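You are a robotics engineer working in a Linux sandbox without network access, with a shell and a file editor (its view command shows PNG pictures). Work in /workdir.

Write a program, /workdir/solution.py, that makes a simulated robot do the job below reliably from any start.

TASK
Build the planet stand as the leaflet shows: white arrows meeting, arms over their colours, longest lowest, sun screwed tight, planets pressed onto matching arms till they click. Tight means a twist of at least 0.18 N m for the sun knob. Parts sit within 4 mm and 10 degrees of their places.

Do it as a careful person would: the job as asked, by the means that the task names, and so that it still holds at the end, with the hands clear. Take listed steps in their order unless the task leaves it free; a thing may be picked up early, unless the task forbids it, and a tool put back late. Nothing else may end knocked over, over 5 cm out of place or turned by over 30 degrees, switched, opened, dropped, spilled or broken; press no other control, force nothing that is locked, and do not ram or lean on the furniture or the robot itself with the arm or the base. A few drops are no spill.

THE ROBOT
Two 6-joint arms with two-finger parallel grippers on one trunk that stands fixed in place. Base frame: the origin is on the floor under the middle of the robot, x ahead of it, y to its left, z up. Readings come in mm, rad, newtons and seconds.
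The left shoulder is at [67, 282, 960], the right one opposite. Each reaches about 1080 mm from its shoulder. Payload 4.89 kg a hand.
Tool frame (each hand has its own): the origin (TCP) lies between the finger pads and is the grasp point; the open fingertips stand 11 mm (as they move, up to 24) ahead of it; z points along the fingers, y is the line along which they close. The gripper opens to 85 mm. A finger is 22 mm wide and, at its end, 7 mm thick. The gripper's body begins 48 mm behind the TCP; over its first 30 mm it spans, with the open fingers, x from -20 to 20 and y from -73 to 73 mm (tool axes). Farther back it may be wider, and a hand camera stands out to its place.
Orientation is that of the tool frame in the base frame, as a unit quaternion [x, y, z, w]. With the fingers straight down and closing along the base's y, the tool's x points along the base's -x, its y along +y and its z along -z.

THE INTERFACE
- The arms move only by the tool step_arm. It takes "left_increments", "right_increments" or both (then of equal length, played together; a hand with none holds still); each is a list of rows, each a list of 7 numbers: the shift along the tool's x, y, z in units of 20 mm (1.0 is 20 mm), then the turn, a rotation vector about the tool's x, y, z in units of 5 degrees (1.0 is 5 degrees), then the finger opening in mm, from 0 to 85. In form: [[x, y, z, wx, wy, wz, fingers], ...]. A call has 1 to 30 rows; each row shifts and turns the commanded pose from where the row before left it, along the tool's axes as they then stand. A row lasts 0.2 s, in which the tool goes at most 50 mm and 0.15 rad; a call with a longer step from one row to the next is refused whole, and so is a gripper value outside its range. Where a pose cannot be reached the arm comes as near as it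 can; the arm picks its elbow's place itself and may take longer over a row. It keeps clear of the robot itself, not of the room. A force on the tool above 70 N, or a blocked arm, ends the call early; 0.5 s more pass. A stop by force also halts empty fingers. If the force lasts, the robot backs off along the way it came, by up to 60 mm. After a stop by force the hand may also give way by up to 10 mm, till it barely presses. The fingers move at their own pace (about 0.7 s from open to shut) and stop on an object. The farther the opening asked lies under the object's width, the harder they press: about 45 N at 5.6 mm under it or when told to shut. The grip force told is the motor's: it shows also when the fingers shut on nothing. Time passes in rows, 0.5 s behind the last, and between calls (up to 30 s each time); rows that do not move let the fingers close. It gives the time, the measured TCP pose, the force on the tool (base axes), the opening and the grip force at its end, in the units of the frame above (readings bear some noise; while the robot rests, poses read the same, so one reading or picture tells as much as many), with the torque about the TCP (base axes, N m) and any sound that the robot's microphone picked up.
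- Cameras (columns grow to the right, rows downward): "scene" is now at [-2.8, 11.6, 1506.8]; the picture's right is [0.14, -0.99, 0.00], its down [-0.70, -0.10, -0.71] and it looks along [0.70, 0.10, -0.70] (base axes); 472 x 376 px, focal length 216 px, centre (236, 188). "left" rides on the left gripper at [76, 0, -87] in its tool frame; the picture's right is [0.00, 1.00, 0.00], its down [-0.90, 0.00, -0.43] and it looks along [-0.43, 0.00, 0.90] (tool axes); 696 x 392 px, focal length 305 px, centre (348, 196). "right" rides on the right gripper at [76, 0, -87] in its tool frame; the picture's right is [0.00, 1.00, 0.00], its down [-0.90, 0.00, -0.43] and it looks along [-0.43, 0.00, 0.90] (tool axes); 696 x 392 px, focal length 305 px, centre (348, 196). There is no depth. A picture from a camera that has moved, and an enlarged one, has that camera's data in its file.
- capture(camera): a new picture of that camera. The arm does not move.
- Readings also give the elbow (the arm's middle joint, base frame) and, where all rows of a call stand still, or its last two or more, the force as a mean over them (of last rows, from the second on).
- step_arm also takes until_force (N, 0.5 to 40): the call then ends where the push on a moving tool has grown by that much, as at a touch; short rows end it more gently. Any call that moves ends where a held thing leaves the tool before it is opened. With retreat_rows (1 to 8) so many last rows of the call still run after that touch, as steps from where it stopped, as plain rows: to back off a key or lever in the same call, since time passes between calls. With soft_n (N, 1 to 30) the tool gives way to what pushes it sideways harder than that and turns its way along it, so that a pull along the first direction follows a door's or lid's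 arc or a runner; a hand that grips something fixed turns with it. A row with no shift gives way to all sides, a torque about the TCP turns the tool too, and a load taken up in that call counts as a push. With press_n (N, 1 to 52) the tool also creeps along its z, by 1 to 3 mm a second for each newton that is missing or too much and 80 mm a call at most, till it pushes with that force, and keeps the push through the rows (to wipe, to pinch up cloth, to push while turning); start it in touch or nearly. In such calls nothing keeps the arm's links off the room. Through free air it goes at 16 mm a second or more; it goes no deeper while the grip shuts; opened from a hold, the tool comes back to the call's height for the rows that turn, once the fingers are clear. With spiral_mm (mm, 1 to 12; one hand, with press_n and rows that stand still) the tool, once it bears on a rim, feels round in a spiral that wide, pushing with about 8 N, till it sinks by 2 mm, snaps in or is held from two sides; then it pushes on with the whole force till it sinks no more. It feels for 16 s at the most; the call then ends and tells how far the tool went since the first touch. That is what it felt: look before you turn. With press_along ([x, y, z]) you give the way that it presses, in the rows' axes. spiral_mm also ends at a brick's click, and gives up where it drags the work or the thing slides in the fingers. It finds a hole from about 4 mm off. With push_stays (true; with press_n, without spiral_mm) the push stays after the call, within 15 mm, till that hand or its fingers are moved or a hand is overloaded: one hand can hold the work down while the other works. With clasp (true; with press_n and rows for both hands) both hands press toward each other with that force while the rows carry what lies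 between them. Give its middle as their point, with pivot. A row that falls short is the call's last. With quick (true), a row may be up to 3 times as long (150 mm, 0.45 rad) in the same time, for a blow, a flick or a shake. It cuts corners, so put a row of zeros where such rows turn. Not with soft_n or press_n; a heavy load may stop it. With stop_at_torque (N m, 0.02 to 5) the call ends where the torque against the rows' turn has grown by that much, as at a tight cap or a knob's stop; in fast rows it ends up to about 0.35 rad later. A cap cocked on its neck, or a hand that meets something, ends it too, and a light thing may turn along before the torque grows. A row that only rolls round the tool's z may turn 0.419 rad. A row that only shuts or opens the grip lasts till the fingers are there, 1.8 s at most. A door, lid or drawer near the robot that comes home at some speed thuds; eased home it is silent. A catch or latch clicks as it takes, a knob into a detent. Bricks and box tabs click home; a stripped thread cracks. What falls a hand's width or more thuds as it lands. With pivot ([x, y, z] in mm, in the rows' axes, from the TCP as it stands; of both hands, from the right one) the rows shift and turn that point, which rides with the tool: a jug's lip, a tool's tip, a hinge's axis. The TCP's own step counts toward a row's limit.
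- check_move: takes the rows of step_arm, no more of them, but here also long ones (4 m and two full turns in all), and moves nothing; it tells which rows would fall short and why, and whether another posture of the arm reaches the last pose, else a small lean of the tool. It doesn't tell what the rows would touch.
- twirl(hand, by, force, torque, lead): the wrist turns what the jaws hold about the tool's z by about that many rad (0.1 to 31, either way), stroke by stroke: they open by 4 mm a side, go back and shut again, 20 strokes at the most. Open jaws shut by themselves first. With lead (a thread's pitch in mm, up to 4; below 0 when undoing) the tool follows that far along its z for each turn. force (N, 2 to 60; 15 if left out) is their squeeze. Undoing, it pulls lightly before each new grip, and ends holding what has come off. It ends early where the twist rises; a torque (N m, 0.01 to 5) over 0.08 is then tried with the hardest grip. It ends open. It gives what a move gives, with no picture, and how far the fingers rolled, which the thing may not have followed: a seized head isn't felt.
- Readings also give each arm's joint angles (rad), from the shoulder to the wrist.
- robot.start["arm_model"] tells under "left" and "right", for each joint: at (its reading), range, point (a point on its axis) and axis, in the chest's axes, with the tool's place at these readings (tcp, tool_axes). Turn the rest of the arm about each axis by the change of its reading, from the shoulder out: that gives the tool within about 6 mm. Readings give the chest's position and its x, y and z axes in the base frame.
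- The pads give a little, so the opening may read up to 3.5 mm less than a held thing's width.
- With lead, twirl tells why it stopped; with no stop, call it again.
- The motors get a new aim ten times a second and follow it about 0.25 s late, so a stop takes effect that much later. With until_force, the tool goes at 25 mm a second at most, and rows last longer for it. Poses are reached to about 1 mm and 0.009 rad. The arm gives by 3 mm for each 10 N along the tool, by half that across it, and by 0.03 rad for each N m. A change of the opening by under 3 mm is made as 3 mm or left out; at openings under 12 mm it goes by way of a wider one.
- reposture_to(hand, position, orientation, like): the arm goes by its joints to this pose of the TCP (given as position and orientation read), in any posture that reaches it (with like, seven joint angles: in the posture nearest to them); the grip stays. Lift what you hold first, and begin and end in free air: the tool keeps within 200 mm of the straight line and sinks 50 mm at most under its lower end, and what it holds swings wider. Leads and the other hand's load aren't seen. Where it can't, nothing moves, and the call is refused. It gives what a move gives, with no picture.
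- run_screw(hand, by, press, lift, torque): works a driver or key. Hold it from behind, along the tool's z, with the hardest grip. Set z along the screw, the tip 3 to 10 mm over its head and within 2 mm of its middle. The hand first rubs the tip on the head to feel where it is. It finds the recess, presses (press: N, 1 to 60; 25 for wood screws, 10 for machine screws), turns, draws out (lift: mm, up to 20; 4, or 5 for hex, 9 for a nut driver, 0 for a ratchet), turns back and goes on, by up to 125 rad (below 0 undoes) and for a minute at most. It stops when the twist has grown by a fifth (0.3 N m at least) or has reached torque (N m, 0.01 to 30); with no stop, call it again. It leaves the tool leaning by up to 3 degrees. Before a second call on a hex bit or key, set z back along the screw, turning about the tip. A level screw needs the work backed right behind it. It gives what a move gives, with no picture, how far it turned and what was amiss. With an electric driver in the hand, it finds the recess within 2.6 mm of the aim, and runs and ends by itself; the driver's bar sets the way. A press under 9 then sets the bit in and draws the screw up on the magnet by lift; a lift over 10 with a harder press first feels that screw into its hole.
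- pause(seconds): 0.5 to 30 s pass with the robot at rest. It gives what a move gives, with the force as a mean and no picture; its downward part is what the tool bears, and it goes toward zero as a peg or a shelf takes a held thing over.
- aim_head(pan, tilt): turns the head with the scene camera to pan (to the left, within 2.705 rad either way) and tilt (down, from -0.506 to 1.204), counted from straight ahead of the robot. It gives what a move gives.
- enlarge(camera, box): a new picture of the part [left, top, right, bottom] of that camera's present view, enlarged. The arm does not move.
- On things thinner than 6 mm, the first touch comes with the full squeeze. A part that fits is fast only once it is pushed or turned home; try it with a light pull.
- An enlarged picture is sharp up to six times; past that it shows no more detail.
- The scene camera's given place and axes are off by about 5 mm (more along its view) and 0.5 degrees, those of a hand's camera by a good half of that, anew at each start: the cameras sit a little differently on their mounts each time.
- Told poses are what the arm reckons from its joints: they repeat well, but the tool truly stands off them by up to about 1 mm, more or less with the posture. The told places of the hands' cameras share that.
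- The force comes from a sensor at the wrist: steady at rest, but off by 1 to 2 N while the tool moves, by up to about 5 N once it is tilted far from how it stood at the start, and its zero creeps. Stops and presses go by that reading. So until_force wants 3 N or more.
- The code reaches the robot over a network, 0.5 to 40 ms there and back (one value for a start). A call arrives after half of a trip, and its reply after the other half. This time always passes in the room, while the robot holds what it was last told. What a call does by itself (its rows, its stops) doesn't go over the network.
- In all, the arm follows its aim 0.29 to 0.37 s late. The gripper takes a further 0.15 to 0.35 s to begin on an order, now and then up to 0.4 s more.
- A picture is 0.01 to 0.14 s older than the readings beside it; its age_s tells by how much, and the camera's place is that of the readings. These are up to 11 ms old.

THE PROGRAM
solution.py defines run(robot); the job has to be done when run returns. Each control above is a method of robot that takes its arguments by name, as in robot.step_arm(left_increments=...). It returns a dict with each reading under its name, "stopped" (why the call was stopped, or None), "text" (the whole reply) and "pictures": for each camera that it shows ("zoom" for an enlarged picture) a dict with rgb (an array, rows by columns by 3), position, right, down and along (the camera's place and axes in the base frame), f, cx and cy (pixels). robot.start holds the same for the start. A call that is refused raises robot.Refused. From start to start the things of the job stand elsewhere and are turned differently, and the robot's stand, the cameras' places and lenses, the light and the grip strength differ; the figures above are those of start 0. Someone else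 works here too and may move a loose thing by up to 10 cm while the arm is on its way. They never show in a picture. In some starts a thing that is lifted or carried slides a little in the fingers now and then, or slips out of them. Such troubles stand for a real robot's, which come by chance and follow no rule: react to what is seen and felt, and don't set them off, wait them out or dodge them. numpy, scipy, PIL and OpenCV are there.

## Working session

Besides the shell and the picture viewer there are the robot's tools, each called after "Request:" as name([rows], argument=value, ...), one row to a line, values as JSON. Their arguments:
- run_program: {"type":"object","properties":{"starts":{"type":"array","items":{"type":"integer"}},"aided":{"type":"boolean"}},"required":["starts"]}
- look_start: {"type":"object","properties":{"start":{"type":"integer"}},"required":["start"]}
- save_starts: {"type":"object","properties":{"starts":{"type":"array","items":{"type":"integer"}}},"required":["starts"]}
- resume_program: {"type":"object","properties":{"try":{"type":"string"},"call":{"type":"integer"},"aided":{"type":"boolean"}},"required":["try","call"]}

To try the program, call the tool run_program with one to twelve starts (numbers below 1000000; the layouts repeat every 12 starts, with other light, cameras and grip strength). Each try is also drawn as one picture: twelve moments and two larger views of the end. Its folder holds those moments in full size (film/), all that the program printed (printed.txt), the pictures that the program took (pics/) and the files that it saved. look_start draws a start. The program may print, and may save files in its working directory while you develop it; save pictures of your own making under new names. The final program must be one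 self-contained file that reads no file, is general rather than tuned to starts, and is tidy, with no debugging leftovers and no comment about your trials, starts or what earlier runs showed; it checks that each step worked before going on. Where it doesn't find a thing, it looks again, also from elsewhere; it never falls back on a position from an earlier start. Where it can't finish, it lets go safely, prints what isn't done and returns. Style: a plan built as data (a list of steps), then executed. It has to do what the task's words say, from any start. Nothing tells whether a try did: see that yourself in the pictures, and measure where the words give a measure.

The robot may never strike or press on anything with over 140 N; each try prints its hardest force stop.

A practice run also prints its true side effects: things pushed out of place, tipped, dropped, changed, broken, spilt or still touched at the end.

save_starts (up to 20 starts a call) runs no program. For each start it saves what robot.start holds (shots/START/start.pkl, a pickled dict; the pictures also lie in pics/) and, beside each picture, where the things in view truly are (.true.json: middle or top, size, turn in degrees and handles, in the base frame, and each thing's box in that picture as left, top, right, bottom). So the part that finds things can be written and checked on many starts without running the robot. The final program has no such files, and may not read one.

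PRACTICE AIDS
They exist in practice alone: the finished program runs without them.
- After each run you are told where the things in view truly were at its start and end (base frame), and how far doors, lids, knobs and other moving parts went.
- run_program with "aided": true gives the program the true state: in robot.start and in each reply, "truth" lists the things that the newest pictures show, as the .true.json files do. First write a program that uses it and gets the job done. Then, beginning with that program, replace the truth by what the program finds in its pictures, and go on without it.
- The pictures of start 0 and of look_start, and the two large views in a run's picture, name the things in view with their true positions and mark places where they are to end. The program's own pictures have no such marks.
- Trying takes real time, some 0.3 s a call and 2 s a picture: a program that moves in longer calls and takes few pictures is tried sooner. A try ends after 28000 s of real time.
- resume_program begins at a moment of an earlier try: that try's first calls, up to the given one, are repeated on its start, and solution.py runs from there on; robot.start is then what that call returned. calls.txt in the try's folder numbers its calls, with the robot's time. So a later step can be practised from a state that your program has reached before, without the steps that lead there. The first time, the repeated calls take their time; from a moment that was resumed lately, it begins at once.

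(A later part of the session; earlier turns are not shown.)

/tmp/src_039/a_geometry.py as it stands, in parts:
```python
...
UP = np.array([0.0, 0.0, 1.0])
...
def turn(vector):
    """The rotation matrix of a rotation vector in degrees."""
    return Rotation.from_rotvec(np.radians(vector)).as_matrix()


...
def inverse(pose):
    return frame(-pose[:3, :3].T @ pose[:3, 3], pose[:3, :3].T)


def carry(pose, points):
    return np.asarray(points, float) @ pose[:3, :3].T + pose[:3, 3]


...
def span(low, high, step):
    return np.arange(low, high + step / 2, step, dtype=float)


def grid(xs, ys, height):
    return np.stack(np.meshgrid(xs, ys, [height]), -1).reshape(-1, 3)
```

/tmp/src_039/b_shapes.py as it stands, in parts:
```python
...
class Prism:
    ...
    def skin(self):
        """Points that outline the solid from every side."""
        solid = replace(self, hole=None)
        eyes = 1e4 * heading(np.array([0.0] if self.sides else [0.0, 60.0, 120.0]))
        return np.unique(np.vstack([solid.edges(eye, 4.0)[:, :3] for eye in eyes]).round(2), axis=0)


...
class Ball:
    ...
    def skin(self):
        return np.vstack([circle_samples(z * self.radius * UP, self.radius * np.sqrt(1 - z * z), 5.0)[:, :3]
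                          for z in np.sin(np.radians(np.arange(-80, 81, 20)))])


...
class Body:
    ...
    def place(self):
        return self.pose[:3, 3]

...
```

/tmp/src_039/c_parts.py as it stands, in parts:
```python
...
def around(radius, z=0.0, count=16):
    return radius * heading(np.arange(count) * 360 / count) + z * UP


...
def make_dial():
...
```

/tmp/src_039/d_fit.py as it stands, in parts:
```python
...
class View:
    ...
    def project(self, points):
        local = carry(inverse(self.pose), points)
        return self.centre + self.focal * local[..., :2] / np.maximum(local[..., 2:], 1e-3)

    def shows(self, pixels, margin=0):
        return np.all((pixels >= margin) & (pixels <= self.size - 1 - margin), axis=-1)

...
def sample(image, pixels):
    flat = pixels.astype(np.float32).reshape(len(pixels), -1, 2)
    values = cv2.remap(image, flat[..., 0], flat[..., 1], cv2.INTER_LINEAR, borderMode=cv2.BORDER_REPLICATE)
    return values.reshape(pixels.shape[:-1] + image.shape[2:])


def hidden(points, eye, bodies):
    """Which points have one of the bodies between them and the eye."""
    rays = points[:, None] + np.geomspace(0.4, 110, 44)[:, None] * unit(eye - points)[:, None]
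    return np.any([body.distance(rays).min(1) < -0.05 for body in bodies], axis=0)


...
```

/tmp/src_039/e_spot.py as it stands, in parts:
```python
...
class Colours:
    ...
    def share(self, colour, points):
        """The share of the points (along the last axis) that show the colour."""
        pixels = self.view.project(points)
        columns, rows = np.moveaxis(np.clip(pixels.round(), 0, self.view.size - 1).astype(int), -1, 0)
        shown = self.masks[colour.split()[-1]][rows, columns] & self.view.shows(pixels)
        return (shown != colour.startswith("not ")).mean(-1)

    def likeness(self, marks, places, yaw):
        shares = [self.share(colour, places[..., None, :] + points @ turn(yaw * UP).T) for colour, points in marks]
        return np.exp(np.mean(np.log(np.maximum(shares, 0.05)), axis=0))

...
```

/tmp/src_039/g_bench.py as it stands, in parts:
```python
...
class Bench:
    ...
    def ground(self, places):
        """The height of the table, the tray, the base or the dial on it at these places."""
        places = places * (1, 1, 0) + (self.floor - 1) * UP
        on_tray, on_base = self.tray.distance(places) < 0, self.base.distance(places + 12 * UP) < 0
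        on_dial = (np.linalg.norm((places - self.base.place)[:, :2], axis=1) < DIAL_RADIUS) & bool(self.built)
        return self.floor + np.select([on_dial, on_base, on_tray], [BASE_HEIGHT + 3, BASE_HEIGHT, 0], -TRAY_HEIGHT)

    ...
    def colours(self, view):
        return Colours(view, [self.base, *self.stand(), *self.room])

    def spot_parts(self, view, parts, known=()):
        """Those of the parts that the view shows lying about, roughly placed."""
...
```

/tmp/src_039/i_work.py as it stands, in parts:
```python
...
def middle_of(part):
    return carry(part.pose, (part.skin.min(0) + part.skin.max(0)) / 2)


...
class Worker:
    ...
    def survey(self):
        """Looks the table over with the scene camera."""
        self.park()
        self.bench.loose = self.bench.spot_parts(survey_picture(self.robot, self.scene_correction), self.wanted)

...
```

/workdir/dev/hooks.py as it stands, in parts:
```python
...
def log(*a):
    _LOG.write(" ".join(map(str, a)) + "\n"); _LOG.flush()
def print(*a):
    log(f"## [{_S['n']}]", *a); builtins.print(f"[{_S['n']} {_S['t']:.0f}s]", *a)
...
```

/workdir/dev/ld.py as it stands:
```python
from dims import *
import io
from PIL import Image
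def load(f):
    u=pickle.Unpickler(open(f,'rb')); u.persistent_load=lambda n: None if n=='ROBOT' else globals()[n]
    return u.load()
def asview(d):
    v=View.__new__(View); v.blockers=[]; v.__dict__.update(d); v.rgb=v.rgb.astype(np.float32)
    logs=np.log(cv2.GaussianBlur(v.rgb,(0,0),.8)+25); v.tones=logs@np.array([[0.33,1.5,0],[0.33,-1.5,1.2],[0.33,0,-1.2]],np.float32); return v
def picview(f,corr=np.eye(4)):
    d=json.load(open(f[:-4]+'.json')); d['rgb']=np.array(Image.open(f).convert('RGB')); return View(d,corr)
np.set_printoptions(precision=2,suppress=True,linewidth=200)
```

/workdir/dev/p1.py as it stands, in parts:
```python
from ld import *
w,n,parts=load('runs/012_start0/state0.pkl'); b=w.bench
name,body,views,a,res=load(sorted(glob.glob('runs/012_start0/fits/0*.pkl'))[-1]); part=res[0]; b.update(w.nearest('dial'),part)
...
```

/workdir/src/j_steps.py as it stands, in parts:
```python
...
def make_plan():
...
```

```bash
cd /workdir && cat > /tmp/t71.py <<'EOF'
import sys; sys.path.insert(0,'dev')
from ld import *
for n in (112,121):
    bench,view,parts=load(f'runs/039_start71/survey{n}.pkl'); view=asview(view)
    col=bench.colours(view); d=make_dial()
    places=grid(876+span(-20,20,2.5),399+span(-20,20,2.5),0.0); places=places+np.outer(bench.ground(places)+d.depth,UP)
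    best=None
    for yaw in span(0,357,3):
        s=col.likeness(d.marks,places,yaw); i=s.argmax()
        if best is None or s[i]>best[0]: best=(s[i],places[i],yaw)
    print(n,best)
    for c,p in d.marks:
        P=best[1]+p@turn(best[2]*UP).T
        px=view.project(P); rgb=sample(view.rgb,px[None])[0]+6
        print(c, col.share(c,P), rgb.mean(0), np.log(rgb[:,0]/rgb[:,1]).mean().round(2), np.log(rgb[:,1]/rgb[:,2]).mean().round(2))
    print([ (b.name,b.skin[0] if b.name=='wall' else b.place) for b in bench.room])
    im=np.hstack([view.rgb.astype(np.uint8)[:,:,::-1], np.dstack([col.masks['brass']*255,col.masks['orange']*255,col.masks['navy']*255]).astype(np.uint8)])
    cv2.imwrite(f'/tmp/m{n}.png',im)
EOF
python3 /tmp/t71.py
```

```text
112 (np.float64(0.6876560219336321), array([883.5 , 399.  , 756.35]), np.float64(168.0))
brass 1.0 [156.69 131.69  66.78] 0.17 0.68
navy 1.0 [55.94 63.01 90.38] -0.12 -0.36
white 1.0 [223.25 226.44 225.25] -0.01 0.01
blue 1.0 [ 59.71 102.84 220.59] -0.54 -0.76
red 1.0 [219.25  63.42  50.95] 1.24 0.22
grey 1.0 [171.95 179.44 176.11] -0.04 0.02
orange 0.0 [235.61 147.52  63.8 ] 0.46 0.85
green 1.0 [ 67.   171.12  85.32] -0.94 0.7
[('leaflet', array([1046.44,  179.95,  739.35])), ('wall', array([   0.  , -571.05,    0.  ])), ('wall', array([  0.  , 748.95,   0.  ]))]
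121 (np.float64(0.16633414560007828), array([878.5 , 389.  , 756.35]), np.float64(189.0))
brass 0.0 [74.43 65.48 71.61] 0.12 -0.09
navy 0.3333333333333333 [113.47  79.8   81.01] 0.3 -0.03
white 0.5 [168.23 136.55 101.31] 0.21 0.31
blue 0.0 [79. 67. 68.] 0.16 -0.01
red 0.75 [145.45  64.49  66.76] 0.71 -0.03
grey 0.75 [173.54 160.2  148.37] 0.08 0.08
orange 0.0 [79. 67. 68.] 0.16 -0.01
green 0.0 [79. 67. 68.] 0.16 -0.01
[('leaflet', array([1046.44,  179.95,  739.35])), ('wall', array([   0.  , -571.05,    0.  ])), ('wall', array([  0.  , 748.95,   0.  ]))]
```

```bash
cd /workdir && python3 - <<'EOF'
import cv2,numpy as np
ims=[cv2.imread(f'runs/039_start71/survey{n}.jpg') for n in (118,121,123,125,129,132,135)]
print([i.shape for i in ims])
ims=[i for i in ims if i.shape[0]==392]
cv2.imwrite('/tmp/m.png',np.vstack([np.hstack(ims[i:i+2]) for i in (0,2,4)]))
EOF
ls shots | head -100 | tr '\n' ' '
```

```text
[(752, 1416, 3), (392, 696, 3), (392, 696, 3), (392, 696, 3), (392, 696, 3), (392, 696, 3), (392, 696, 3)]
0 1 10 11 12 13 14 15 16 17 2 24 25 3 4 5 6 7 8 9 
```

View /tmp/m.png

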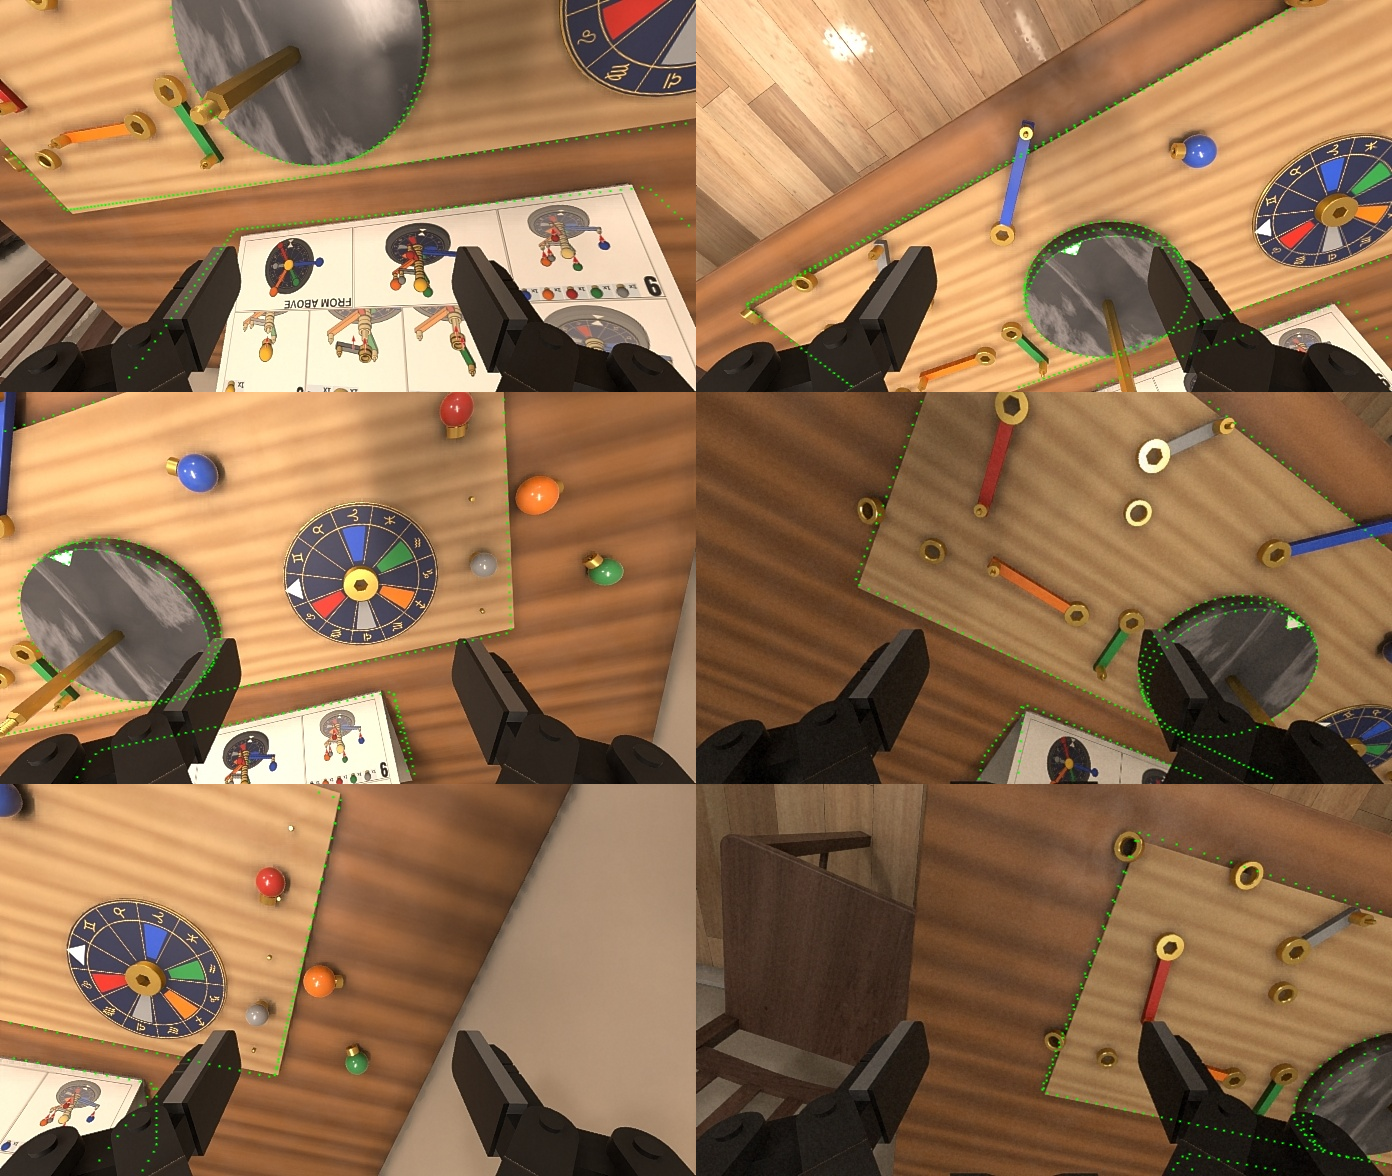

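```bash
cd /workdir && ls runs | awk -F_ '{print $1}' | uniq -c | tr '\n' ' '; du -sh runs; for r in 029 030 039; do ls -d runs/${r}_* | wc -l; done; ls runs/039_start60 | tr '\n' ' '; cat shots/0/pics/*scene*.true.json | head -60
```

```text
      1 002       1 003       1 005       1 006       4 007       4 008       3 009       4 010       1 011       1 012       1 013       1 014       2 015       3 016       1 017       1 018       1 019       1 020       1 021       1 022       1 023       1 024       1 025       1 026      12 027       3 028      12 029      12 030       1 031       1 032       1 033       1 034       1 035       1 036       1 037       1 038      12 039 22G	runs
12
12
12
calls.txt film film.png fits ft.txt log.txt pics printed.txt round107.pkl round133.pkl round166.pkl round199.pkl round216.pkl round219.pkl round229.pkl round254.pkl round282.pkl round29.pkl round306.pkl round336.pkl round358.pkl round361.pkl round372.pkl round375.pkl round386.pkl round425.pkl round448.pkl round57.pkl round613.pkl round631.pkl round665.pkl round697.pkl round728.pkl round757.pkl round772.pkl round804.pkl round807.pkl round81.pkl round817.pkl round820.pkl round830.pkl round859.pkl round888.pkl solution.py state0.pkl state1.pkl state10.pkl state11.pkl state12.pkl state13.pkl state14.pkl state15.pkl state16.pkl state2.pkl state3.pkl state4.pkl state5.pkl state6.pkl state7.pkl state8.pkl state9.pkl survey227.jpg survey227.pkl survey26.jpg survey26.pkl survey369.jpg survey369.pkl survey384.jpg survey384.pkl survey663.jpg survey663.pkl survey725.jpg survey725.pkl survey755.jpg survey755.pkl survey815.jpg survey815.pkl survey828.jpg survey828.pkl {"time_s": 0.0, "things": [{"name": "zodiac dial", "centre": [861.0, 295.0, 755.0], "size": [163.0, 163.0, 13.0], "yaw": -8.0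, "tilt": 0, "foot_top_z": [749.0, 762.0], "box": [189, 160, 220, 180]}, {"name": "blue planet arm", "centre": [768.0, -117.0, 764.0], "size": [143.0, 28.0, 30.0], "yaw": 91.0, "tilt": 0, "foot_top_z": [749.0, 778.0], "box": [268, 185, 298, 194]}, {"name": "brass spacer", "centre": [699.0, -225.0, 754.0], "size": [25.0, 25.0, 10.0], "yaw": 130.0, "tilt": 0, "foot_top_z": [749.0, 759.0]}, {"name": "orange planet arm", "centre": [882.0, -161.0, 764.0], "size": [125.0, 28.0, 30.0], "yaw": -94.0, "tilt": 0, "foot_top_z": [749.0, 778.0], "box": [279, 172, 303, 178]}, {"name": "brass spacer", "centre": [993.0, -338.0, 745.0], "size": [25.0, 25.0, 10.0], "yaw": 138.0, "tilt": 0, "foot_top_z": [740.0, 750.0]}, {"name": "red planet arm", "centre": [661.0, 45.0, 764.0], "size": [109.0, 28.0, 30.0], "yaw": 169.0, "tilt": 0, "foot_top_z": [749.0, 778.0], "box": [242, 193, 253, 212]}, {"name": "brass spacer", "centre": [926.0, -294.0, 754.0], "size": [25.0, 25.0, 10.0], "yaw": 18.0, "tilt": 0, "foot_top_z": [749.0, 759.0]}, {"name": "green planet arm", "centre": [690.0, 205.0, 764.0], "size": [93.0, 28.0, 30.0], "yaw": 96.0, "tilt": 0, "foot_top_z": [749.0, 778.0], "box": [204, 190, 224, 197]}, {"name": "brass spacer", "centre": [698.0, -90.0, 754.0], "size": [25.0, 25.0, 10.0], "yaw": 161.0, "tilt": 0, "foot_top_z": [749.0, 759.0]}, {"name": "grey planet arm", "centre": [938.0, -114.0, 764.0], "size": [77.0, 28.0, 30.0], "yaw": -75.0, "tilt": 0, "foot_top_z": [749.0, 778.0], "box": [274, 164, 289, 170]}, {"name": "brass spacer", "centre": [773.0, -249.0, 754.0], "size": [25.0, 25.0, 10.0], "yaw": 114.0, "tilt": 0, "foot_top_z": [749.0, 759.0]}, {"name": "blue planet", "centre": [681.0, 424.0, 765.0], "size": [31.0, 31.0, 39.0], "yaw": -90.0, "tilt": 90, "foot_top_z": [746.0, 783.0],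 "box": [165, 185, 172, 193]}, {"name": "orange planet", "centre": [893.0, 531.0, 757.0], "size": [33.0, 33.0, 41.0], "yaw": 67.0, "tilt": 89, "foot_top_z": [734.0, 779.0], "box": [161, 158, 168, 165]}, {"name": "green planet", "centre": [862.0, 493.0, 762.0], "size": [28.0, 28.0, 35.0], "yaw": 3.0, "tilt": 71, "foot_top_z": [739.0, 784.0]}, {"name": "grey planet", "centre": [893.0, 423.0, 760.0], "size": [24.0, 24.0, 31.0], "yaw": -149.0, "tilt": 76, "foot_top_z": [745.0, 775.0]}, {"name": "sun knob", "centre": [686.0, 335.0, 768.0], "size": [40.0, 40.0, 50.0], "yaw": 95.0, "tilt": 78, "foot_top_z": [743.0, 793.0], "box": [181, 185, 193, 194]}]}
```

Request:
save_starts(starts=[1000,1001,1002,1003,1004,1005,1006,1007,1008,1009,1010,1011,1012,1013,1014,1015,1016,1017,1018,1019])

```text
shots/1000: start.pkl, pics/000_scene.true.json, pics/000_right.true.json, pics/000_left.true.json
shots/1001: start.pkl, pics/000_scene.true.json, pics/000_right.true.json, pics/000_left.true.json
shots/1002: start.pkl, pics/000_scene.true.json, pics/000_right.true.json, pics/000_left.true.json
shots/1003: start.pkl, pics/000_scene.true.json, pics/000_right.true.json, pics/000_left.true.json
shots/1004: start.pkl, pics/000_scene.true.json, pics/000_right.true.json, pics/000_left.true.json
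shots/1005: start.pkl, pics/000_scene.true.json, pics/000_right.true.json, pics/000_left.true.json
shots/1006: start.pkl, pics/000_scene.true.json, pics/000_right.true.json, pics/000_left.true.json
shots/1007: start.pkl, pics/000_scene.true.json, pics/000_right.true.json, pics/000_left.true.json
shots/1008: start.pkl, pics/000_scene.true.json, pics/000_right.true.json, pics/000_left.true.json
shots/1009: start.pkl, pics/000_scene.true.json, pics/000_right.true.json, pics/000_left.true.json
shots/1010: start.pkl, pics/000_scene.true.json, pics/000_right.true.json, pics/000_left.true.json
shots/1011: start.pkl, pics/000_scene.true.json, pics/000_right.true.json, pics/000_left.true.json
shots/1012: start.pkl, pics/000_scene.true.json, pics/000_right.true.json, pics/000_left.true.json
shots/1013: start.pkl, pics/000_scene.true.json, pics/000_right.true.json, pics/000_left.true.json
shots/1014: start.pkl, pics/000_scene.true.json, pics/000_right.true.json, pics/000_left.true.json
shots/1015: start.pkl, pics/000_scene.true.json, pics/000_right.true.json, pics/000_left.true.json
shots/1016: start.pkl, pics/000_scene.true.json, pics/000_right.true.json, pics/000_left.true.json
shots/1017: start.pkl, pics/000_scene.true.json, pics/000_right.true.json, pics/000_left.true.json
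shots/1018: start.pkl, pics/000_scene.true.json, pics/000_right.true.json, pics/000_left.true.json
shots/1019: start.pkl, pics/000_scene.true.json, pics/000_right.true.json, pics/000_left.true.json
```

```bash
df -h /workdir | tail -1
```

```text
/dev/vda        252G   23G   59G  28% /
```

```bash
cd /workdir && cat > dev/data.py <<'EOF'
# collects first surveys (scene) and close wide views of all runs into a light data set
from ld import *
import glob,re
def first_surveys(runs=('027','028','029','030','039')):
    for r in runs:
        for d in sorted(glob.glob(f'runs/{r}_start*')):
            ns=sorted(int(re.findall(r'survey(\d+)',f)[0]) for f in glob.glob(d+'/survey*.pkl'))
            if ns: yield d,f'{d}/survey{ns[0]}.pkl'
def truth(start):
    for base in (0,1000,12,1012,24):
        k=[s for s in range(base,base+12) if s%12==start%12][0]
    things={}
    for s in (*range(0,18),24,25,*range(1000,1020)):
        if s%12!=start%12: continue
        for cam in ('scene','left','right'):
            for t in json.load(open(f'shots/{s}/pics/000_{cam}.true.json'))['things']:
                things.setdefault((t['name'],round(t['centre'][0]/12),round(t['centre'][1]/12)),t)
    return list(things.values())
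EOF
cat > /tmp/t.py <<'EOF'
import sys; sys.path.insert(0,'dev')
from data import *
for s in (11,1007,1019):
    T=json.load(open(f'shots/{s}/pics/000_scene.true.json'))['things']
    print(s,[(t['name'],t['centre']) for t in T])
EOF
python3 /tmp/t.py
```

```text
11 [('zodiac dial', [876.0, 399.0, 755.0]), ('blue planet arm', [683.0, 112.0, 764.0]), ('brass spacer', [896.0, -228.0, 754.0]), ('orange planet arm', [882.0, -112.0, 764.0]), ('red planet arm', [784.0, -211.0, 764.0]), ('brass spacer', [662.0, -179.0, 754.0]), ('green planet arm', [894.0, -1.0, 764.0]), ('brass spacer', [761.0, -74.0, 754.0]), ('grey planet arm', [695.0, -79.0, 764.0]), ('brass spacer', [668.0, -291.0, 751.0]), ('blue planet', [733.0, 285.0, 765.0]), ('orange planet', [832.0, 579.0, 755.0]), ('red planet', [748.0, 511.0, 761.0]), ('grey planet', [883.0, 520.0, 764.0]), ('sun knob', [639.0, 416.0, 760.0])]
1007 [('zodiac dial', [876.0, 399.0, 755.0]), ('blue planet arm', [683.0, 112.0, 764.0]), ('brass spacer', [896.0, -228.0, 754.0]), ('orange planet arm', [882.0, -112.0, 764.0]), ('brass spacer', [890.0, -296.0, 750.0]), ('red planet arm', [784.0, -211.0, 764.0]), ('brass spacer', [662.0, -179.0, 754.0]), ('green planet arm', [894.0, -1.0, 764.0]), ('brass spacer', [761.0, -74.0, 754.0]), ('grey planet arm', [695.0, -79.0, 764.0]), ('brass spacer', [668.0, -291.0, 751.0]), ('blue planet', [733.0, 285.0, 765.0]), ('orange planet', [832.0, 579.0, 755.0]), ('red planet', [748.0, 511.0, 761.0]), ('green planet', [927.0, 642.0, 753.0]), ('grey planet', [883.0, 520.0, 764.0])]
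1019 [('zodiac dial', [876.0, 399.0, 755.0]), ('blue planet arm', [683.0, 112.0, 764.0]), ('brass spacer', [896.0, -228.0, 754.0]), ('orange planet arm', [882.0, -112.0, 764.0]), ('red planet arm', [784.0, -211.0, 764.0]), ('brass spacer', [662.0, -179.0, 754.0]), ('green planet arm', [894.0, -1.0, 764.0]), ('brass spacer', [761.0, -74.0, 754.0]), ('grey planet arm', [695.0, -79.0, 764.0]), ('brass spacer', [668.0, -291.0, 751.0]), ('blue planet', [733.0, 285.0, 765.0]), ('red planet', [748.0, 511.0, 761.0]), ('grey planet', [883.0, 520.0, 764.0]), ('sun knob', [639.0, 416.0, 760.0]), ('planet stand board', [820.0, 135.0, 747.0]), ('planet stand base', [860.0, 135.0, 824.0])]
```

```bash
cd /workdir && cat > dev/data.py <<'EOF'
from ld import *
import glob,re
def first_surveys(runs=('027','028','029','030','039')):
    for r in runs:
        for d in sorted(glob.glob(f'runs/{r}_start*')):
            ns=sorted(int(re.findall(r'survey(\d+)',f)[0]) for f in glob.glob(d+'/survey*.pkl'))
            if ns: yield d,int(d.split('start')[1]),f'{d}/survey{ns[0]}.pkl'
@lru_cache(None)
def truth(layout):
    things=[]
    for d in glob.glob('shots/*'):
        if int(d[6:])%12!=layout: continue
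        for f in glob.glob(d+'/pics/*.true.json'):
            for t in json.load(open(f))['things']:
                if not any(o['name']==t['name'] and np.linalg.norm(np.subtract(o['centre'],t['centre']))<10 for o in things): things.append(t)
    return things
EOF
cat > /tmp/t.py <<'EOF'
import sys; sys.path.insert(0,'dev')
from data import *
print([len(truth(l)) for l in range(12)])
def col(view,P):
    px=view.project(P); ok=view.shows(px)
    if ok.mean()<.5: return np.full(3,np.nan)
    return np.median(sample(cv2.GaussianBlur(view.rgb,(0,0),.6),px[ok][None])[0],0)+6
rows=[]
for d,s,f in first_surveys():
    try: bench,view,parts=load(f)
    except Exception as e: print(d,e); continue
    view=asview(view); T={t['name']:t for t in truth(s%12)}
    c={}
    c['tray']=col(view,carry(bench.tray.pose,grid(span(-400,400,20),span(-150,150,20),0)))
    c['table']=col(view,carry(bench.tray.pose,grid(span(-400,400,20),span(170,200,10),-9)))
    dl=T['zodiac dial']; yaw=dl['yaw']+180
    P=np.array(dl['centre'])+2*UP
    for cn,p in make_dial().marks: c['d'+cn]=col(view,P+p@turn(yaw*UP).T)
    for n in ('orange planet','sun knob','red planet','green planet','grey planet','blue planet'):
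        c[n[:4]]=col(view,np.array(T[n]['centre'])+np.vstack([around(6),around(4,4)])) if n in T else np.full(3,np.nan)
    rows.append((s,c))
pickle.dump(rows,open('/tmp/cols.pkl','wb'))
for k in rows[0][1]:
    A=np.array([c[k] for s,c in rows]); R=np.array([c['tray'] for s,c in rows])
    f=lambda A:(np.log(A[:,0]/A[:,1]),np.log(A[:,1]/A[:,2]),np.log(A[:,1]))
    out=[]
    for a,r in zip(f(A),f(R)):
        out.append(f"{np.nanmean(a):5.2f}±{np.nanstd(a):.2f} [{np.nanmin(a):5.2f} {np.nanmax(a):5.2f}] rel ±{np.nanstd(a-r):.2f}")
    print(f'{k:8s}',' | '.join(out))
print(len(rows))
EOF
python3 /tmp/t.py
```

```text
[19, 17, 17, 17, 16, 17, 17, 17, 17, 16, 17, 19]
tray      0.26±0.03 [ 0.16  0.32] rel ±0.00 |  0.39±0.02 [ 0.34  0.43] rel ±0.00 |  4.94±0.08 [ 4.72  5.17] rel ±0.00
table     0.39±0.03 [ 0.29  0.43] rel ±0.01 |  0.43±0.02 [ 0.36  0.48] rel ±0.01 |  4.60±0.08 [ 4.36  4.85] rel ±0.01
dbrass    0.28±0.03 [ 0.19  0.35] rel ±0.01 |  0.75±0.04 [ 0.53  0.81] rel ±0.04 |  4.73±0.11 [ 4.10  4.97] rel ±0.07
dnavy    -0.01±0.04 [-0.11  0.11] rel ±0.02 | -0.32±0.05 [-0.39 -0.03] rel ±0.04 |  3.99±0.08 [ 3.86  4.24] rel ±0.05
dwhite    0.04±0.03 [-0.01  0.17] rel ±0.03 |  0.09±0.03 [ 0.01  0.14] rel ±0.03 |  5.40±0.22 [ 4.15  5.56] rel ±0.20
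dblue    -0.41±0.04 [-0.54 -0.33] rel ±0.03 | -0.73±0.04 [-0.80 -0.54] rel ±0.03 |  4.46±0.08 [ 4.22  4.71] rel ±0.02
dred      1.29±0.18 [ 0.08  1.38] rel ±0.18 |  0.23±0.08 [-0.28  0.31] rel ±0.08 |  3.99±0.09 [ 3.74  4.23] rel ±0.03
dgrey     0.05±0.04 [-0.05  0.23] rel ±0.02 |  0.06±0.04 [ 0.01  0.26] rel ±0.03 |  5.01±0.12 [ 4.36  5.26] rel ±0.07
dorange   0.65±0.06 [ 0.46  0.75] rel ±0.05 |  1.18±0.19 [ 0.27  1.38] rel ±0.19 |  4.81±0.15 [ 3.99  5.10] rel ±0.09
dgreen   -0.85±0.14 [-0.95  0.04] rel ±0.13 |  0.70±0.15 [-0.29  0.78] rel ±0.15 |  4.96±0.20 [ 3.70  5.26] rel ±0.15
oran      0.60±0.05 [ 0.47  0.75] rel ±0.03 |  0.75±0.10 [ 0.57  1.18] rel ±0.10 |  4.78±0.15 [ 3.98  5.00] rel ±0.11
sun       0.26±0.04 [ 0.17  0.39] rel ±0.03 |  1.21±0.13 [ 0.92  1.56] rel ±0.12 |  5.11±0.13 [ 4.52  5.35] rel ±0.10
red       0.97±0.06 [ 0.76  1.09] rel ±0.05 |  0.22±0.05 [ 0.13  0.38] rel ±0.05 |  4.24±0.12 [ 3.70  4.42] rel ±0.08
gree     -0.48±0.15 [-0.65  0.31] rel ±0.15 |  0.57±0.05 [ 0.46  0.79] rel ±0.05 |  4.88±0.14 [ 4.20  5.04] rel ±0.11
grey      0.08±0.05 [-0.00  0.34] rel ±0.04 |  0.11±0.08 [ 0.03  0.51] rel ±0.08 |  4.90±0.15 [ 4.04  5.21] rel ±0.11
blue     -0.19±0.07 [-0.33  0.08] rel ±0.06 | -0.51±0.13 [-0.62  0.09] rel ±0.13 |  4.56±0.11 [ 4.11  4.88] rel ±0.05
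48
```

```bash
cd /workdir && cat > /tmp/t2.py <<'EOF'
import sys; sys.path.insert(0,'dev')
from data import *
rows=[]
def px(view,img,P,bodies):
    p=view.project(P); ok=view.shows(p)&(carry(inverse(view.pose),P)[:,2]>10)
    if ok.any() and bodies: ok[ok]=~hidden(P[ok],view.eye,bodies)
    return sample(img,p[ok][None])[0] if ok.any() else np.zeros((0,3))
for d,s,f0 in first_surveys(('027','029','030','039')):
    fs=sorted(glob.glob(d+'/round*.pkl'),key=lambda f:int(re.findall(r'round(\d+)',f)[0]))
    for f in [f0]+fs[:3]+fs[6:7]+fs[-5:]:
        try: bench,view,part=load(f)
        except Exception as e: print(f,e); continue
        view=asview(view); img=cv2.GaussianBlur(view.rgb,(0,0),.6)+6
        if f==f0:
            try: bench.loose=load(d+'/state0.pkl')[0].bench.loose
            except Exception: pass
        B=[*view.blockers]
        c={}
        P=carry(bench.tray.pose,grid(span(-400,400,16),span(-150,150,15),0))
        c['trayall']=px(view,img,P,[])
        c['tray']=px(view,img,P,B+[bench.base]+bench.loose+bench.built)
        P=carry(bench.tray.pose,np.vstack([grid(span(-400,400,20),span(180,220,10),-9),grid(span(440,500,20),span(-150,150,10),-9),grid(span(-500,-440,20),span(-150,150,10),-9)]))
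        c['table']=px(view,img,P,B+bench.loose)
        for p in bench.loose:
            for cn,pts in p.marks:
                if cn.startswith('not'): continue
                k=(p.name.split()[-1],cn)
                if p.knob: pts=0.6*p.solids[0].skin; P=p.place+pts
                else: P=carry(p.pose,pts)
                c[k]=np.vstack([c.get(k,np.zeros((0,3))),px(view,img,P,B)])
        rows.append((s,f==f0,f,c))
pickle.dump(rows,open('/tmp/cols2.pkl','wb')); print(len(rows))
EOF
time python3 /tmp/t2.py
```

```text
465
real	0m28.530s
user	0m27.126s
sys	0m1.045s
```

```bash
cd /workdir && cat > /tmp/t3.py <<'EOF'
import pickle,numpy as np,cv2
rows=pickle.load(open('/tmp/cols2.pkl','rb'))
f=lambda A:np.stack([np.log(A[...,0]/A[...,1]),np.log(A[...,1]/A[...,2]),np.log(A[...,1])],-1)
np.set_printoptions(precision=2,suppress=True,linewidth=200)
for scene in (True,False):
    R=[r for r in rows if r[1]==scene and len(r[3]['tray'])>30]
    print('scene' if scene else 'hand',len(R), len([r for r in rows if r[1]==scene]))
    keys=sorted({k for r in R for k in r[3]},key=str)
    for k in keys:
        M=[];N=[]
        for s,_,fn,c in R:
            if k in c and len(c[k])>3:
                m=np.median(f(c[k]),0); M.append(m); N.append(m-np.median(f(c['tray']),0))
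        M=np.array(M);N=np.array(N)
        print(f'{str(k):22s} {len(M):3d} warm',np.percentile(M[:,0],(1,10,50,90,99)),np.percentile(N[:,0],(1,10,50,90,99)),'yel',np.percentile(M[:,1],(1,10,50,90,99)),np.percentile(N[:,1],(1,10,50,90,99)), 'g',np.exp(np.percentile(M[:,2],(1,50,99))).round())
EOF
python3 /tmp/t3.py
```

```text
scene 48 48
('arm', 'blue')         48 warm [-0.37 -0.34 -0.3  -0.27 -0.26] [-0.59 -0.57 -0.55 -0.53 -0.52] yel [-0.74 -0.72 -0.69 -0.67 -0.65] [-1.11 -1.1  -1.08 -1.06 -1.04] g [ 54.  87. 109.]
('arm', 'brass')        48 warm [0.18 0.21 0.26 0.28 0.3 ] [-0.    0.    0.01  0.01  0.02] yel [0.65 0.68 0.72 0.75 0.77] [0.3  0.31 0.33 0.34 0.36] g [109. 133. 159.]
('arm', 'green')        48 warm [-0.77 -0.75 -0.7  -0.64 -0.62] [-0.99 -0.98 -0.95 -0.91 -0.88] yel [0.63 0.66 0.7  0.76 0.8 ] [0.27 0.28 0.31 0.36 0.4 ] g [ 82. 136. 176.]
('arm', 'grey')         48 warm [-0.03  0.04  0.07  0.11  0.13] [-0.2  -0.2  -0.17 -0.15 -0.12] yel [0.02 0.06 0.09 0.11 0.15] [-0.33 -0.33 -0.31 -0.28 -0.23] g [ 67. 122. 172.]
('arm', 'orange')       48 warm [0.62 0.64 0.71 0.76 0.79] [0.36 0.4  0.47 0.51 0.53] yel [1.   1.05 1.15 1.25 1.29] [0.6  0.65 0.76 0.86 0.9 ] g [ 57.  87. 134.]
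('arm', 'red')          48 warm [1.08 1.12 1.22 1.28 1.32] [0.85 0.89 0.99 1.01 1.04] yel [0.21 0.24 0.28 0.33 0.39] [-0.15 -0.15 -0.11 -0.08 -0.02] g [32. 56. 66.]
('dial', 'blue')        46 warm [-0.49 -0.47 -0.41 -0.36 -0.29] [-0.7  -0.69 -0.66 -0.62 -0.56] yel [-0.78 -0.77 -0.73 -0.7  -0.65] [-1.15 -1.14 -1.12 -1.1  -1.05] g [72. 86. 98.]
('dial', 'brass')       46 warm [0.22 0.24 0.28 0.3  0.33] [0.02 0.02 0.03 0.03 0.04] yel [0.7  0.73 0.77 0.79 0.82] [0.33 0.35 0.38 0.39 0.4 ] g [ 93. 113. 127.]
('dial', 'green')       46 warm [-0.95 -0.92 -0.86 -0.73 -0.57] [-1.16 -1.14 -1.12 -1.01 -0.84] yel [0.53 0.61 0.71 0.74 0.77] [0.12 0.22 0.32 0.34 0.35] g [117. 143. 165.]
('dial', 'grey')        46 warm [-0.01  0.01  0.05  0.08  0.1 ] [-0.21 -0.21 -0.2  -0.2  -0.2 ] yel [0.01 0.03 0.06 0.08 0.1 ] [-0.34 -0.34 -0.33 -0.33 -0.32] g [124. 148. 171.]
('dial', 'navy')        46 warm [-0.08 -0.05 -0.    0.03  0.05] [-0.27 -0.27 -0.26 -0.25 -0.24] yel [-0.38 -0.36 -0.32 -0.3  -0.28] [-0.74 -0.73 -0.72 -0.71 -0.7 ] g [43. 53. 61.]
('dial', 'orange')      46 warm [0.58 0.6  0.66 0.7  0.73] [0.32 0.36 0.41 0.44 0.45] yel [0.88 1.03 1.2  1.31 1.37] [0.48 0.65 0.82 0.92 0.97] g [102. 124. 144.]
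('dial', 'red')         46 warm [1.25 1.29 1.33 1.37 1.39] [1.03 1.05 1.08 1.11 1.12] yel [0.19 0.22 0.25 0.27 0.29] [-0.18 -0.16 -0.15 -0.13 -0.12] g [44. 53. 62.]
('dial', 'white')       46 warm [-0.01 -0.    0.03  0.06  0.07] [-0.27 -0.25 -0.21 -0.2  -0.19] yel [0.02 0.05 0.09 0.11 0.14] [-0.35 -0.33 -0.3  -0.29 -0.28] g [178. 233. 255.]
('planet', 'blue')      47 warm [-0.3  -0.25 -0.2  -0.17 -0.14] [-0.48 -0.48 -0.45 -0.43 -0.39] yel [-0.6  -0.58 -0.54 -0.51 -0.47] [-0.97 -0.97 -0.93 -0.91 -0.88] g [ 75.  91. 114.]
('planet', 'green')     48 warm [-0.62 -0.57 -0.52 -0.47 -0.46] [-0.83 -0.81 -0.77 -0.74 -0.73] yel [0.52 0.54 0.58 0.61 0.63] [0.16 0.17 0.19 0.21 0.23] g [104. 132. 153.]
('planet', 'grey')      48 warm [-0.01  0.02  0.07  0.1   0.12] [-0.19 -0.19 -0.18 -0.17 -0.16] yel [0.04 0.05 0.09 0.11 0.13] [-0.32 -0.31 -0.31 -0.3  -0.28] g [ 58. 133. 171.]
('planet', 'orange')    45 warm [0.58 0.59 0.63 0.67 0.68] [0.34 0.36 0.38 0.4  0.4 ] yel [0.78 0.81 0.87 0.93 0.95] [0.41 0.43 0.47 0.52 0.53] g [ 89. 112. 140.]
('planet', 'red')       48 warm [0.89 0.94 1.   1.05 1.06] [0.67 0.7  0.75 0.78 0.78] yel [0.14 0.18 0.22 0.24 0.25] [-0.2  -0.19 -0.18 -0.16 -0.16] g [52. 65. 81.]
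('spacer', 'brass')     48 warm [0.19 0.23 0.27 0.3  0.32] [0.   0.01 0.01 0.03 0.05] yel [0.64 0.66 0.7  0.72 0.75] [0.25 0.29 0.31 0.32 0.34] g [ 96. 126. 152.]
('sun', 'brass')        48 warm [0.22 0.27 0.33 0.35 0.38] [0.02 0.04 0.07 0.09 0.11] yel [0.95 1.14 1.4  1.45 1.49] [0.61 0.76 1.01 1.05 1.08] g [110. 136. 165.]
table                   48 warm [0.32 0.35 0.4  0.42 0.44] [0.14 0.14 0.15 0.15 0.15] yel [0.4  0.42 0.46 0.48 0.49] [0.06 0.06 0.06 0.07 0.07] g [ 79.  94. 117.]
tray                    48 warm [0.17 0.2  0.25 0.27 0.3 ] [0. 0. 0. 0. 0.] yel [0.34 0.36 0.4  0.41 0.43] [0. 0. 0. 0. 0.] g [122. 143. 176.]
trayall                 48 warm [0.17 0.2  0.25 0.27 0.29] [-0.01 -0.01 -0.01 -0.01 -0.  ] yel [0.34 0.35 0.39 0.41 0.42] [-0.01 -0.01 -0.01 -0.01 -0.  ] g [117. 137. 171.]
hand 413 417
('arm', 'blue')         63 warm [-0.33 -0.26 -0.16  0.11  0.29] [-0.58 -0.53 -0.43 -0.17  0.  ] yel [-0.72 -0.68 -0.57 -0.13  0.37] [-1.09 -1.05 -0.97 -0.51 -0.01] g [44. 67. 94.]
('arm', 'brass')       143 warm [0.08 0.2  0.27 0.31 0.41] [-0.16 -0.04  0.    0.02  0.1 ] yel [0.15 0.48 0.72 0.78 0.88] [-0.23  0.1   0.33  0.38  0.48] g [ 26. 108. 201.]
('arm', 'green')        58 warm [-0.82 -0.79 -0.53  0.15  0.31] [-1.07 -1.04 -0.83 -0.13  0.02] yel [0.12 0.23 0.63 0.73 0.81] [-0.25 -0.15  0.24  0.34  0.4 ] g [ 28. 112. 144.]
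('arm', 'grey')         87 warm [0.02 0.05 0.1  0.2  0.28] [-0.22 -0.21 -0.18 -0.07  0.01] yel [0.04 0.06 0.12 0.23 0.38] [-0.33 -0.32 -0.29 -0.15 -0.02] g [ 28.  92. 142.]
('arm', 'orange')       83 warm [0.24 0.45 0.7  0.78 0.81] [-0.02  0.19  0.44  0.48  0.52] yel [0.32 0.43 1.03 1.27 1.35] [-0.06  0.04  0.63  0.89  0.96] g [ 40.  86. 125.]
('arm', 'red')          98 warm [0.12 0.54 1.16 1.26 1.37] [-0.12  0.26  0.9   1.    1.06] yel [0.11 0.16 0.26 0.38 0.59] [-0.28 -0.23 -0.13 -0.01  0.15] g [ 24.  48. 103.]
('dial', 'blue')        58 warm [-0.39 -0.34 -0.28 -0.21  0.13] [-0.64 -0.61 -0.57 -0.5  -0.15] yel [-0.73 -0.71 -0.66 -0.6  -0.05] [-1.11 -1.1  -1.06 -1.   -0.46] g [29. 59. 81.]
('dial', 'brass')       58 warm [0.22 0.25 0.29 0.31 0.33] [-0.02 -0.01 -0.    0.01  0.02] yel [0.69 0.72 0.77 0.8  0.82] [0.3  0.35 0.36 0.39 0.4 ] g [ 52. 111. 140.]
('dial', 'green')       58 warm [-0.83 -0.79 -0.76 -0.65 -0.07] [-1.08 -1.07 -1.04 -0.93 -0.34] yel [0.21 0.63 0.7  0.75 0.77] [-0.18  0.23  0.32  0.34  0.36] g [ 54.  76. 141.]
('dial', 'grey')        58 warm [0.02 0.04 0.07 0.1  0.13] [-0.23 -0.21 -0.21 -0.2  -0.17] yel [-0.05  0.06  0.09  0.1   0.13] [-0.42 -0.32 -0.31 -0.31 -0.29] g [ 45. 109. 136.]
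('dial', 'navy')        58 warm [-0.02  0.01  0.04  0.07  0.14] [-0.26 -0.25 -0.24 -0.23 -0.17] yel [-0.29 -0.24 -0.2  -0.18 -0.05] [-0.66 -0.62 -0.6  -0.58 -0.47] g [34. 43. 58.]
('dial', 'orange')      58 warm [0.34 0.67 0.73 0.77 0.78] [0.06 0.41 0.45 0.48 0.48] yel [0.3  0.88 1.05 1.16 1.2 ] [-0.11  0.5   0.65  0.77  0.81] g [ 57.  83. 120.]
('dial', 'red')         58 warm [0.93 1.15 1.2  1.31 1.34] [0.65 0.88 0.91 1.03 1.05] yel [0.14 0.17 0.21 0.27 0.3 ] [-0.23 -0.21 -0.19 -0.13 -0.11] g [26. 44. 62.]
('dial', 'white')       58 warm [0.05 0.06 0.1  0.13 0.19] [-0.22 -0.2  -0.18 -0.16 -0.1 ] yel [-0.05  0.04  0.14  0.18  0.25] [-0.46 -0.34 -0.26 -0.22 -0.17] g [ 43. 175. 229.]
('planet', 'blue')     130 warm [-0.29 -0.23 -0.16  0.08  0.18] [-0.53 -0.49 -0.45 -0.18 -0.09] yel [-0.63 -0.57 -0.52 -0.34  0.26] [-1.   -0.96 -0.91 -0.69 -0.15] g [25. 62. 86.]
('planet', 'green')     40 warm [-0.59 -0.54 -0.49 -0.28  0.25] [-0.84 -0.82 -0.78 -0.54 -0.07] yel [0.26 0.55 0.59 0.66 0.79] [-0.16  0.18  0.2   0.25  0.36] g [ 30.  80. 112.]
('planet', 'grey')      86 warm [0.03 0.05 0.1  0.16 0.24] [-0.21 -0.2  -0.19 -0.12 -0.04] yel [0.06 0.08 0.11 0.18 0.37] [-0.31 -0.31 -0.29 -0.22 -0.07] g [ 21.  91. 114.]
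('planet', 'orange')    91 warm [0.14 0.6  0.67 0.72 0.76] [-0.15  0.37  0.39  0.42  0.45] yel [0.16 0.79 0.9  1.01 1.12] [-0.23  0.4   0.51  0.59  0.7 ] g [ 19.  82. 104.]
('planet', 'red')       97 warm [0.21 0.91 1.   1.08 1.18] [-0.02  0.64  0.72  0.79  0.92] yel [0.16 0.2  0.24 0.32 0.49] [-0.2  -0.17 -0.15 -0.1   0.09] g [22. 46. 61.]
('spacer', 'brass')    158 warm [0.19 0.22 0.27 0.37 0.43] [-0.09 -0.03  0.01  0.06  0.15] yel [0.3  0.52 0.71 0.77 0.88] [-0.07  0.12  0.33  0.38  0.51] g [ 42.  98. 173.]
('sun', 'brass')        44 warm [0.13 0.19 0.39 0.44 0.48] [-0.12 -0.09  0.09  0.16  0.23] yel [0.16 0.23 1.44 1.63 1.99] [-0.22 -0.18  1.06  1.23  1.59] g [ 14.  98. 148.]
table                  383 warm [0.26 0.35 0.39 0.43 0.47] [0.05 0.1  0.12 0.14 0.14] yel [0.31 0.37 0.44 0.5  0.54] [-0.06  0.    0.05  0.1   0.12] g [ 49.  71. 111.]
tray                   413 warm [0.19 0.24 0.28 0.3  0.4 ] [0. 0. 0. 0. 0.] yel [0.33 0.36 0.39 0.42 0.49] [0. 0. 0. 0. 0.] g [ 91. 112. 141.]
trayall                413 warm [0.19 0.23 0.27 0.3  0.4 ] [-0.03 -0.02 -0.    0.    0.  ] yel [0.31 0.36 0.38 0.42 0.48] [-0.06 -0.02 -0.    0.    0.  ] g [ 67. 106. 137.]
```

```bash
cd /workdir && cat > /tmp/tsurv.py <<'EOF'
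import sys; sys.path.insert(0,'dev')
from data import *
NAME={'zodiac dial':'dial','brass spacer':'spacer','sun knob':'sun'}
tot=bad=0
for d,s,f in first_surveys(('027','029','030','039')):
    bench,view,parts=load(f); view=asview(view)
    plan=[st.part for st in make_plan()]
    found=bench.spot_parts(view,plan)
    T=[(NAME.get(t['name'],t['name'].replace('planet arm','arm')),np.array(t['centre'])) for t in truth(s%12) if 'stand' not in t['name']]
    wrong=[(p.name,p.place.round()) for p in found if not any(n==p.name and np.linalg.norm((c-middle_of(p))[:2])<16 for n,c in T) and sum(n==p.name for n,c in T)>=sum(q.name==p.name for q in plan)]
    miss=[p.name for p in plan if sum(q.name==p.name for q in found)<sum(q.name==p.name for q in plan)]
    if wrong or miss: print(d,'wrong',wrong,'miss',miss); bad+=len(wrong)+len(set(miss))
print('bad',bad)
EOF
time python3 /tmp/tsurv.py
```

```text
runs/027_start1 wrong [('spacer', array([ 692., -391.,  745.]))] miss []
runs/027_start5 wrong [('spacer', array([ 999., -345.,  744.]))] miss []
runs/029_start36 wrong [('grey planet', array([791., 662., 751.]))] miss []
runs/029_start41 wrong [('spacer', array([838., 513., 745.]))] miss ['orange planet']
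runs/029_start45 wrong [('grey arm', array([ 959., -451.,  744.]))] miss []
runs/029_start46 wrong [] miss ['blue planet']
runs/030_start48 wrong [('grey planet', array([696., 643., 752.]))] miss []
runs/030_start57 wrong [('grey arm', array([ 962., -448.,  744.]))] miss []
runs/039_start60 wrong [('grey planet', array([690., 637., 752.]))] miss []
runs/039_start68 wrong [] miss ['orange planet']
runs/039_start69 wrong [] miss ['dial']
runs/039_start71 wrong [('grey arm', array([888., 399., 753.])), ('green planet', array([942., 651., 753.])), ('spacer', array([711., -96., 753.])), ('grey planet', array([901., 529., 760.]))] miss ['dial', 'orange planet']
bad 18
real	3m31.823s
user	4m51.011s
sys	0m13.683s
```

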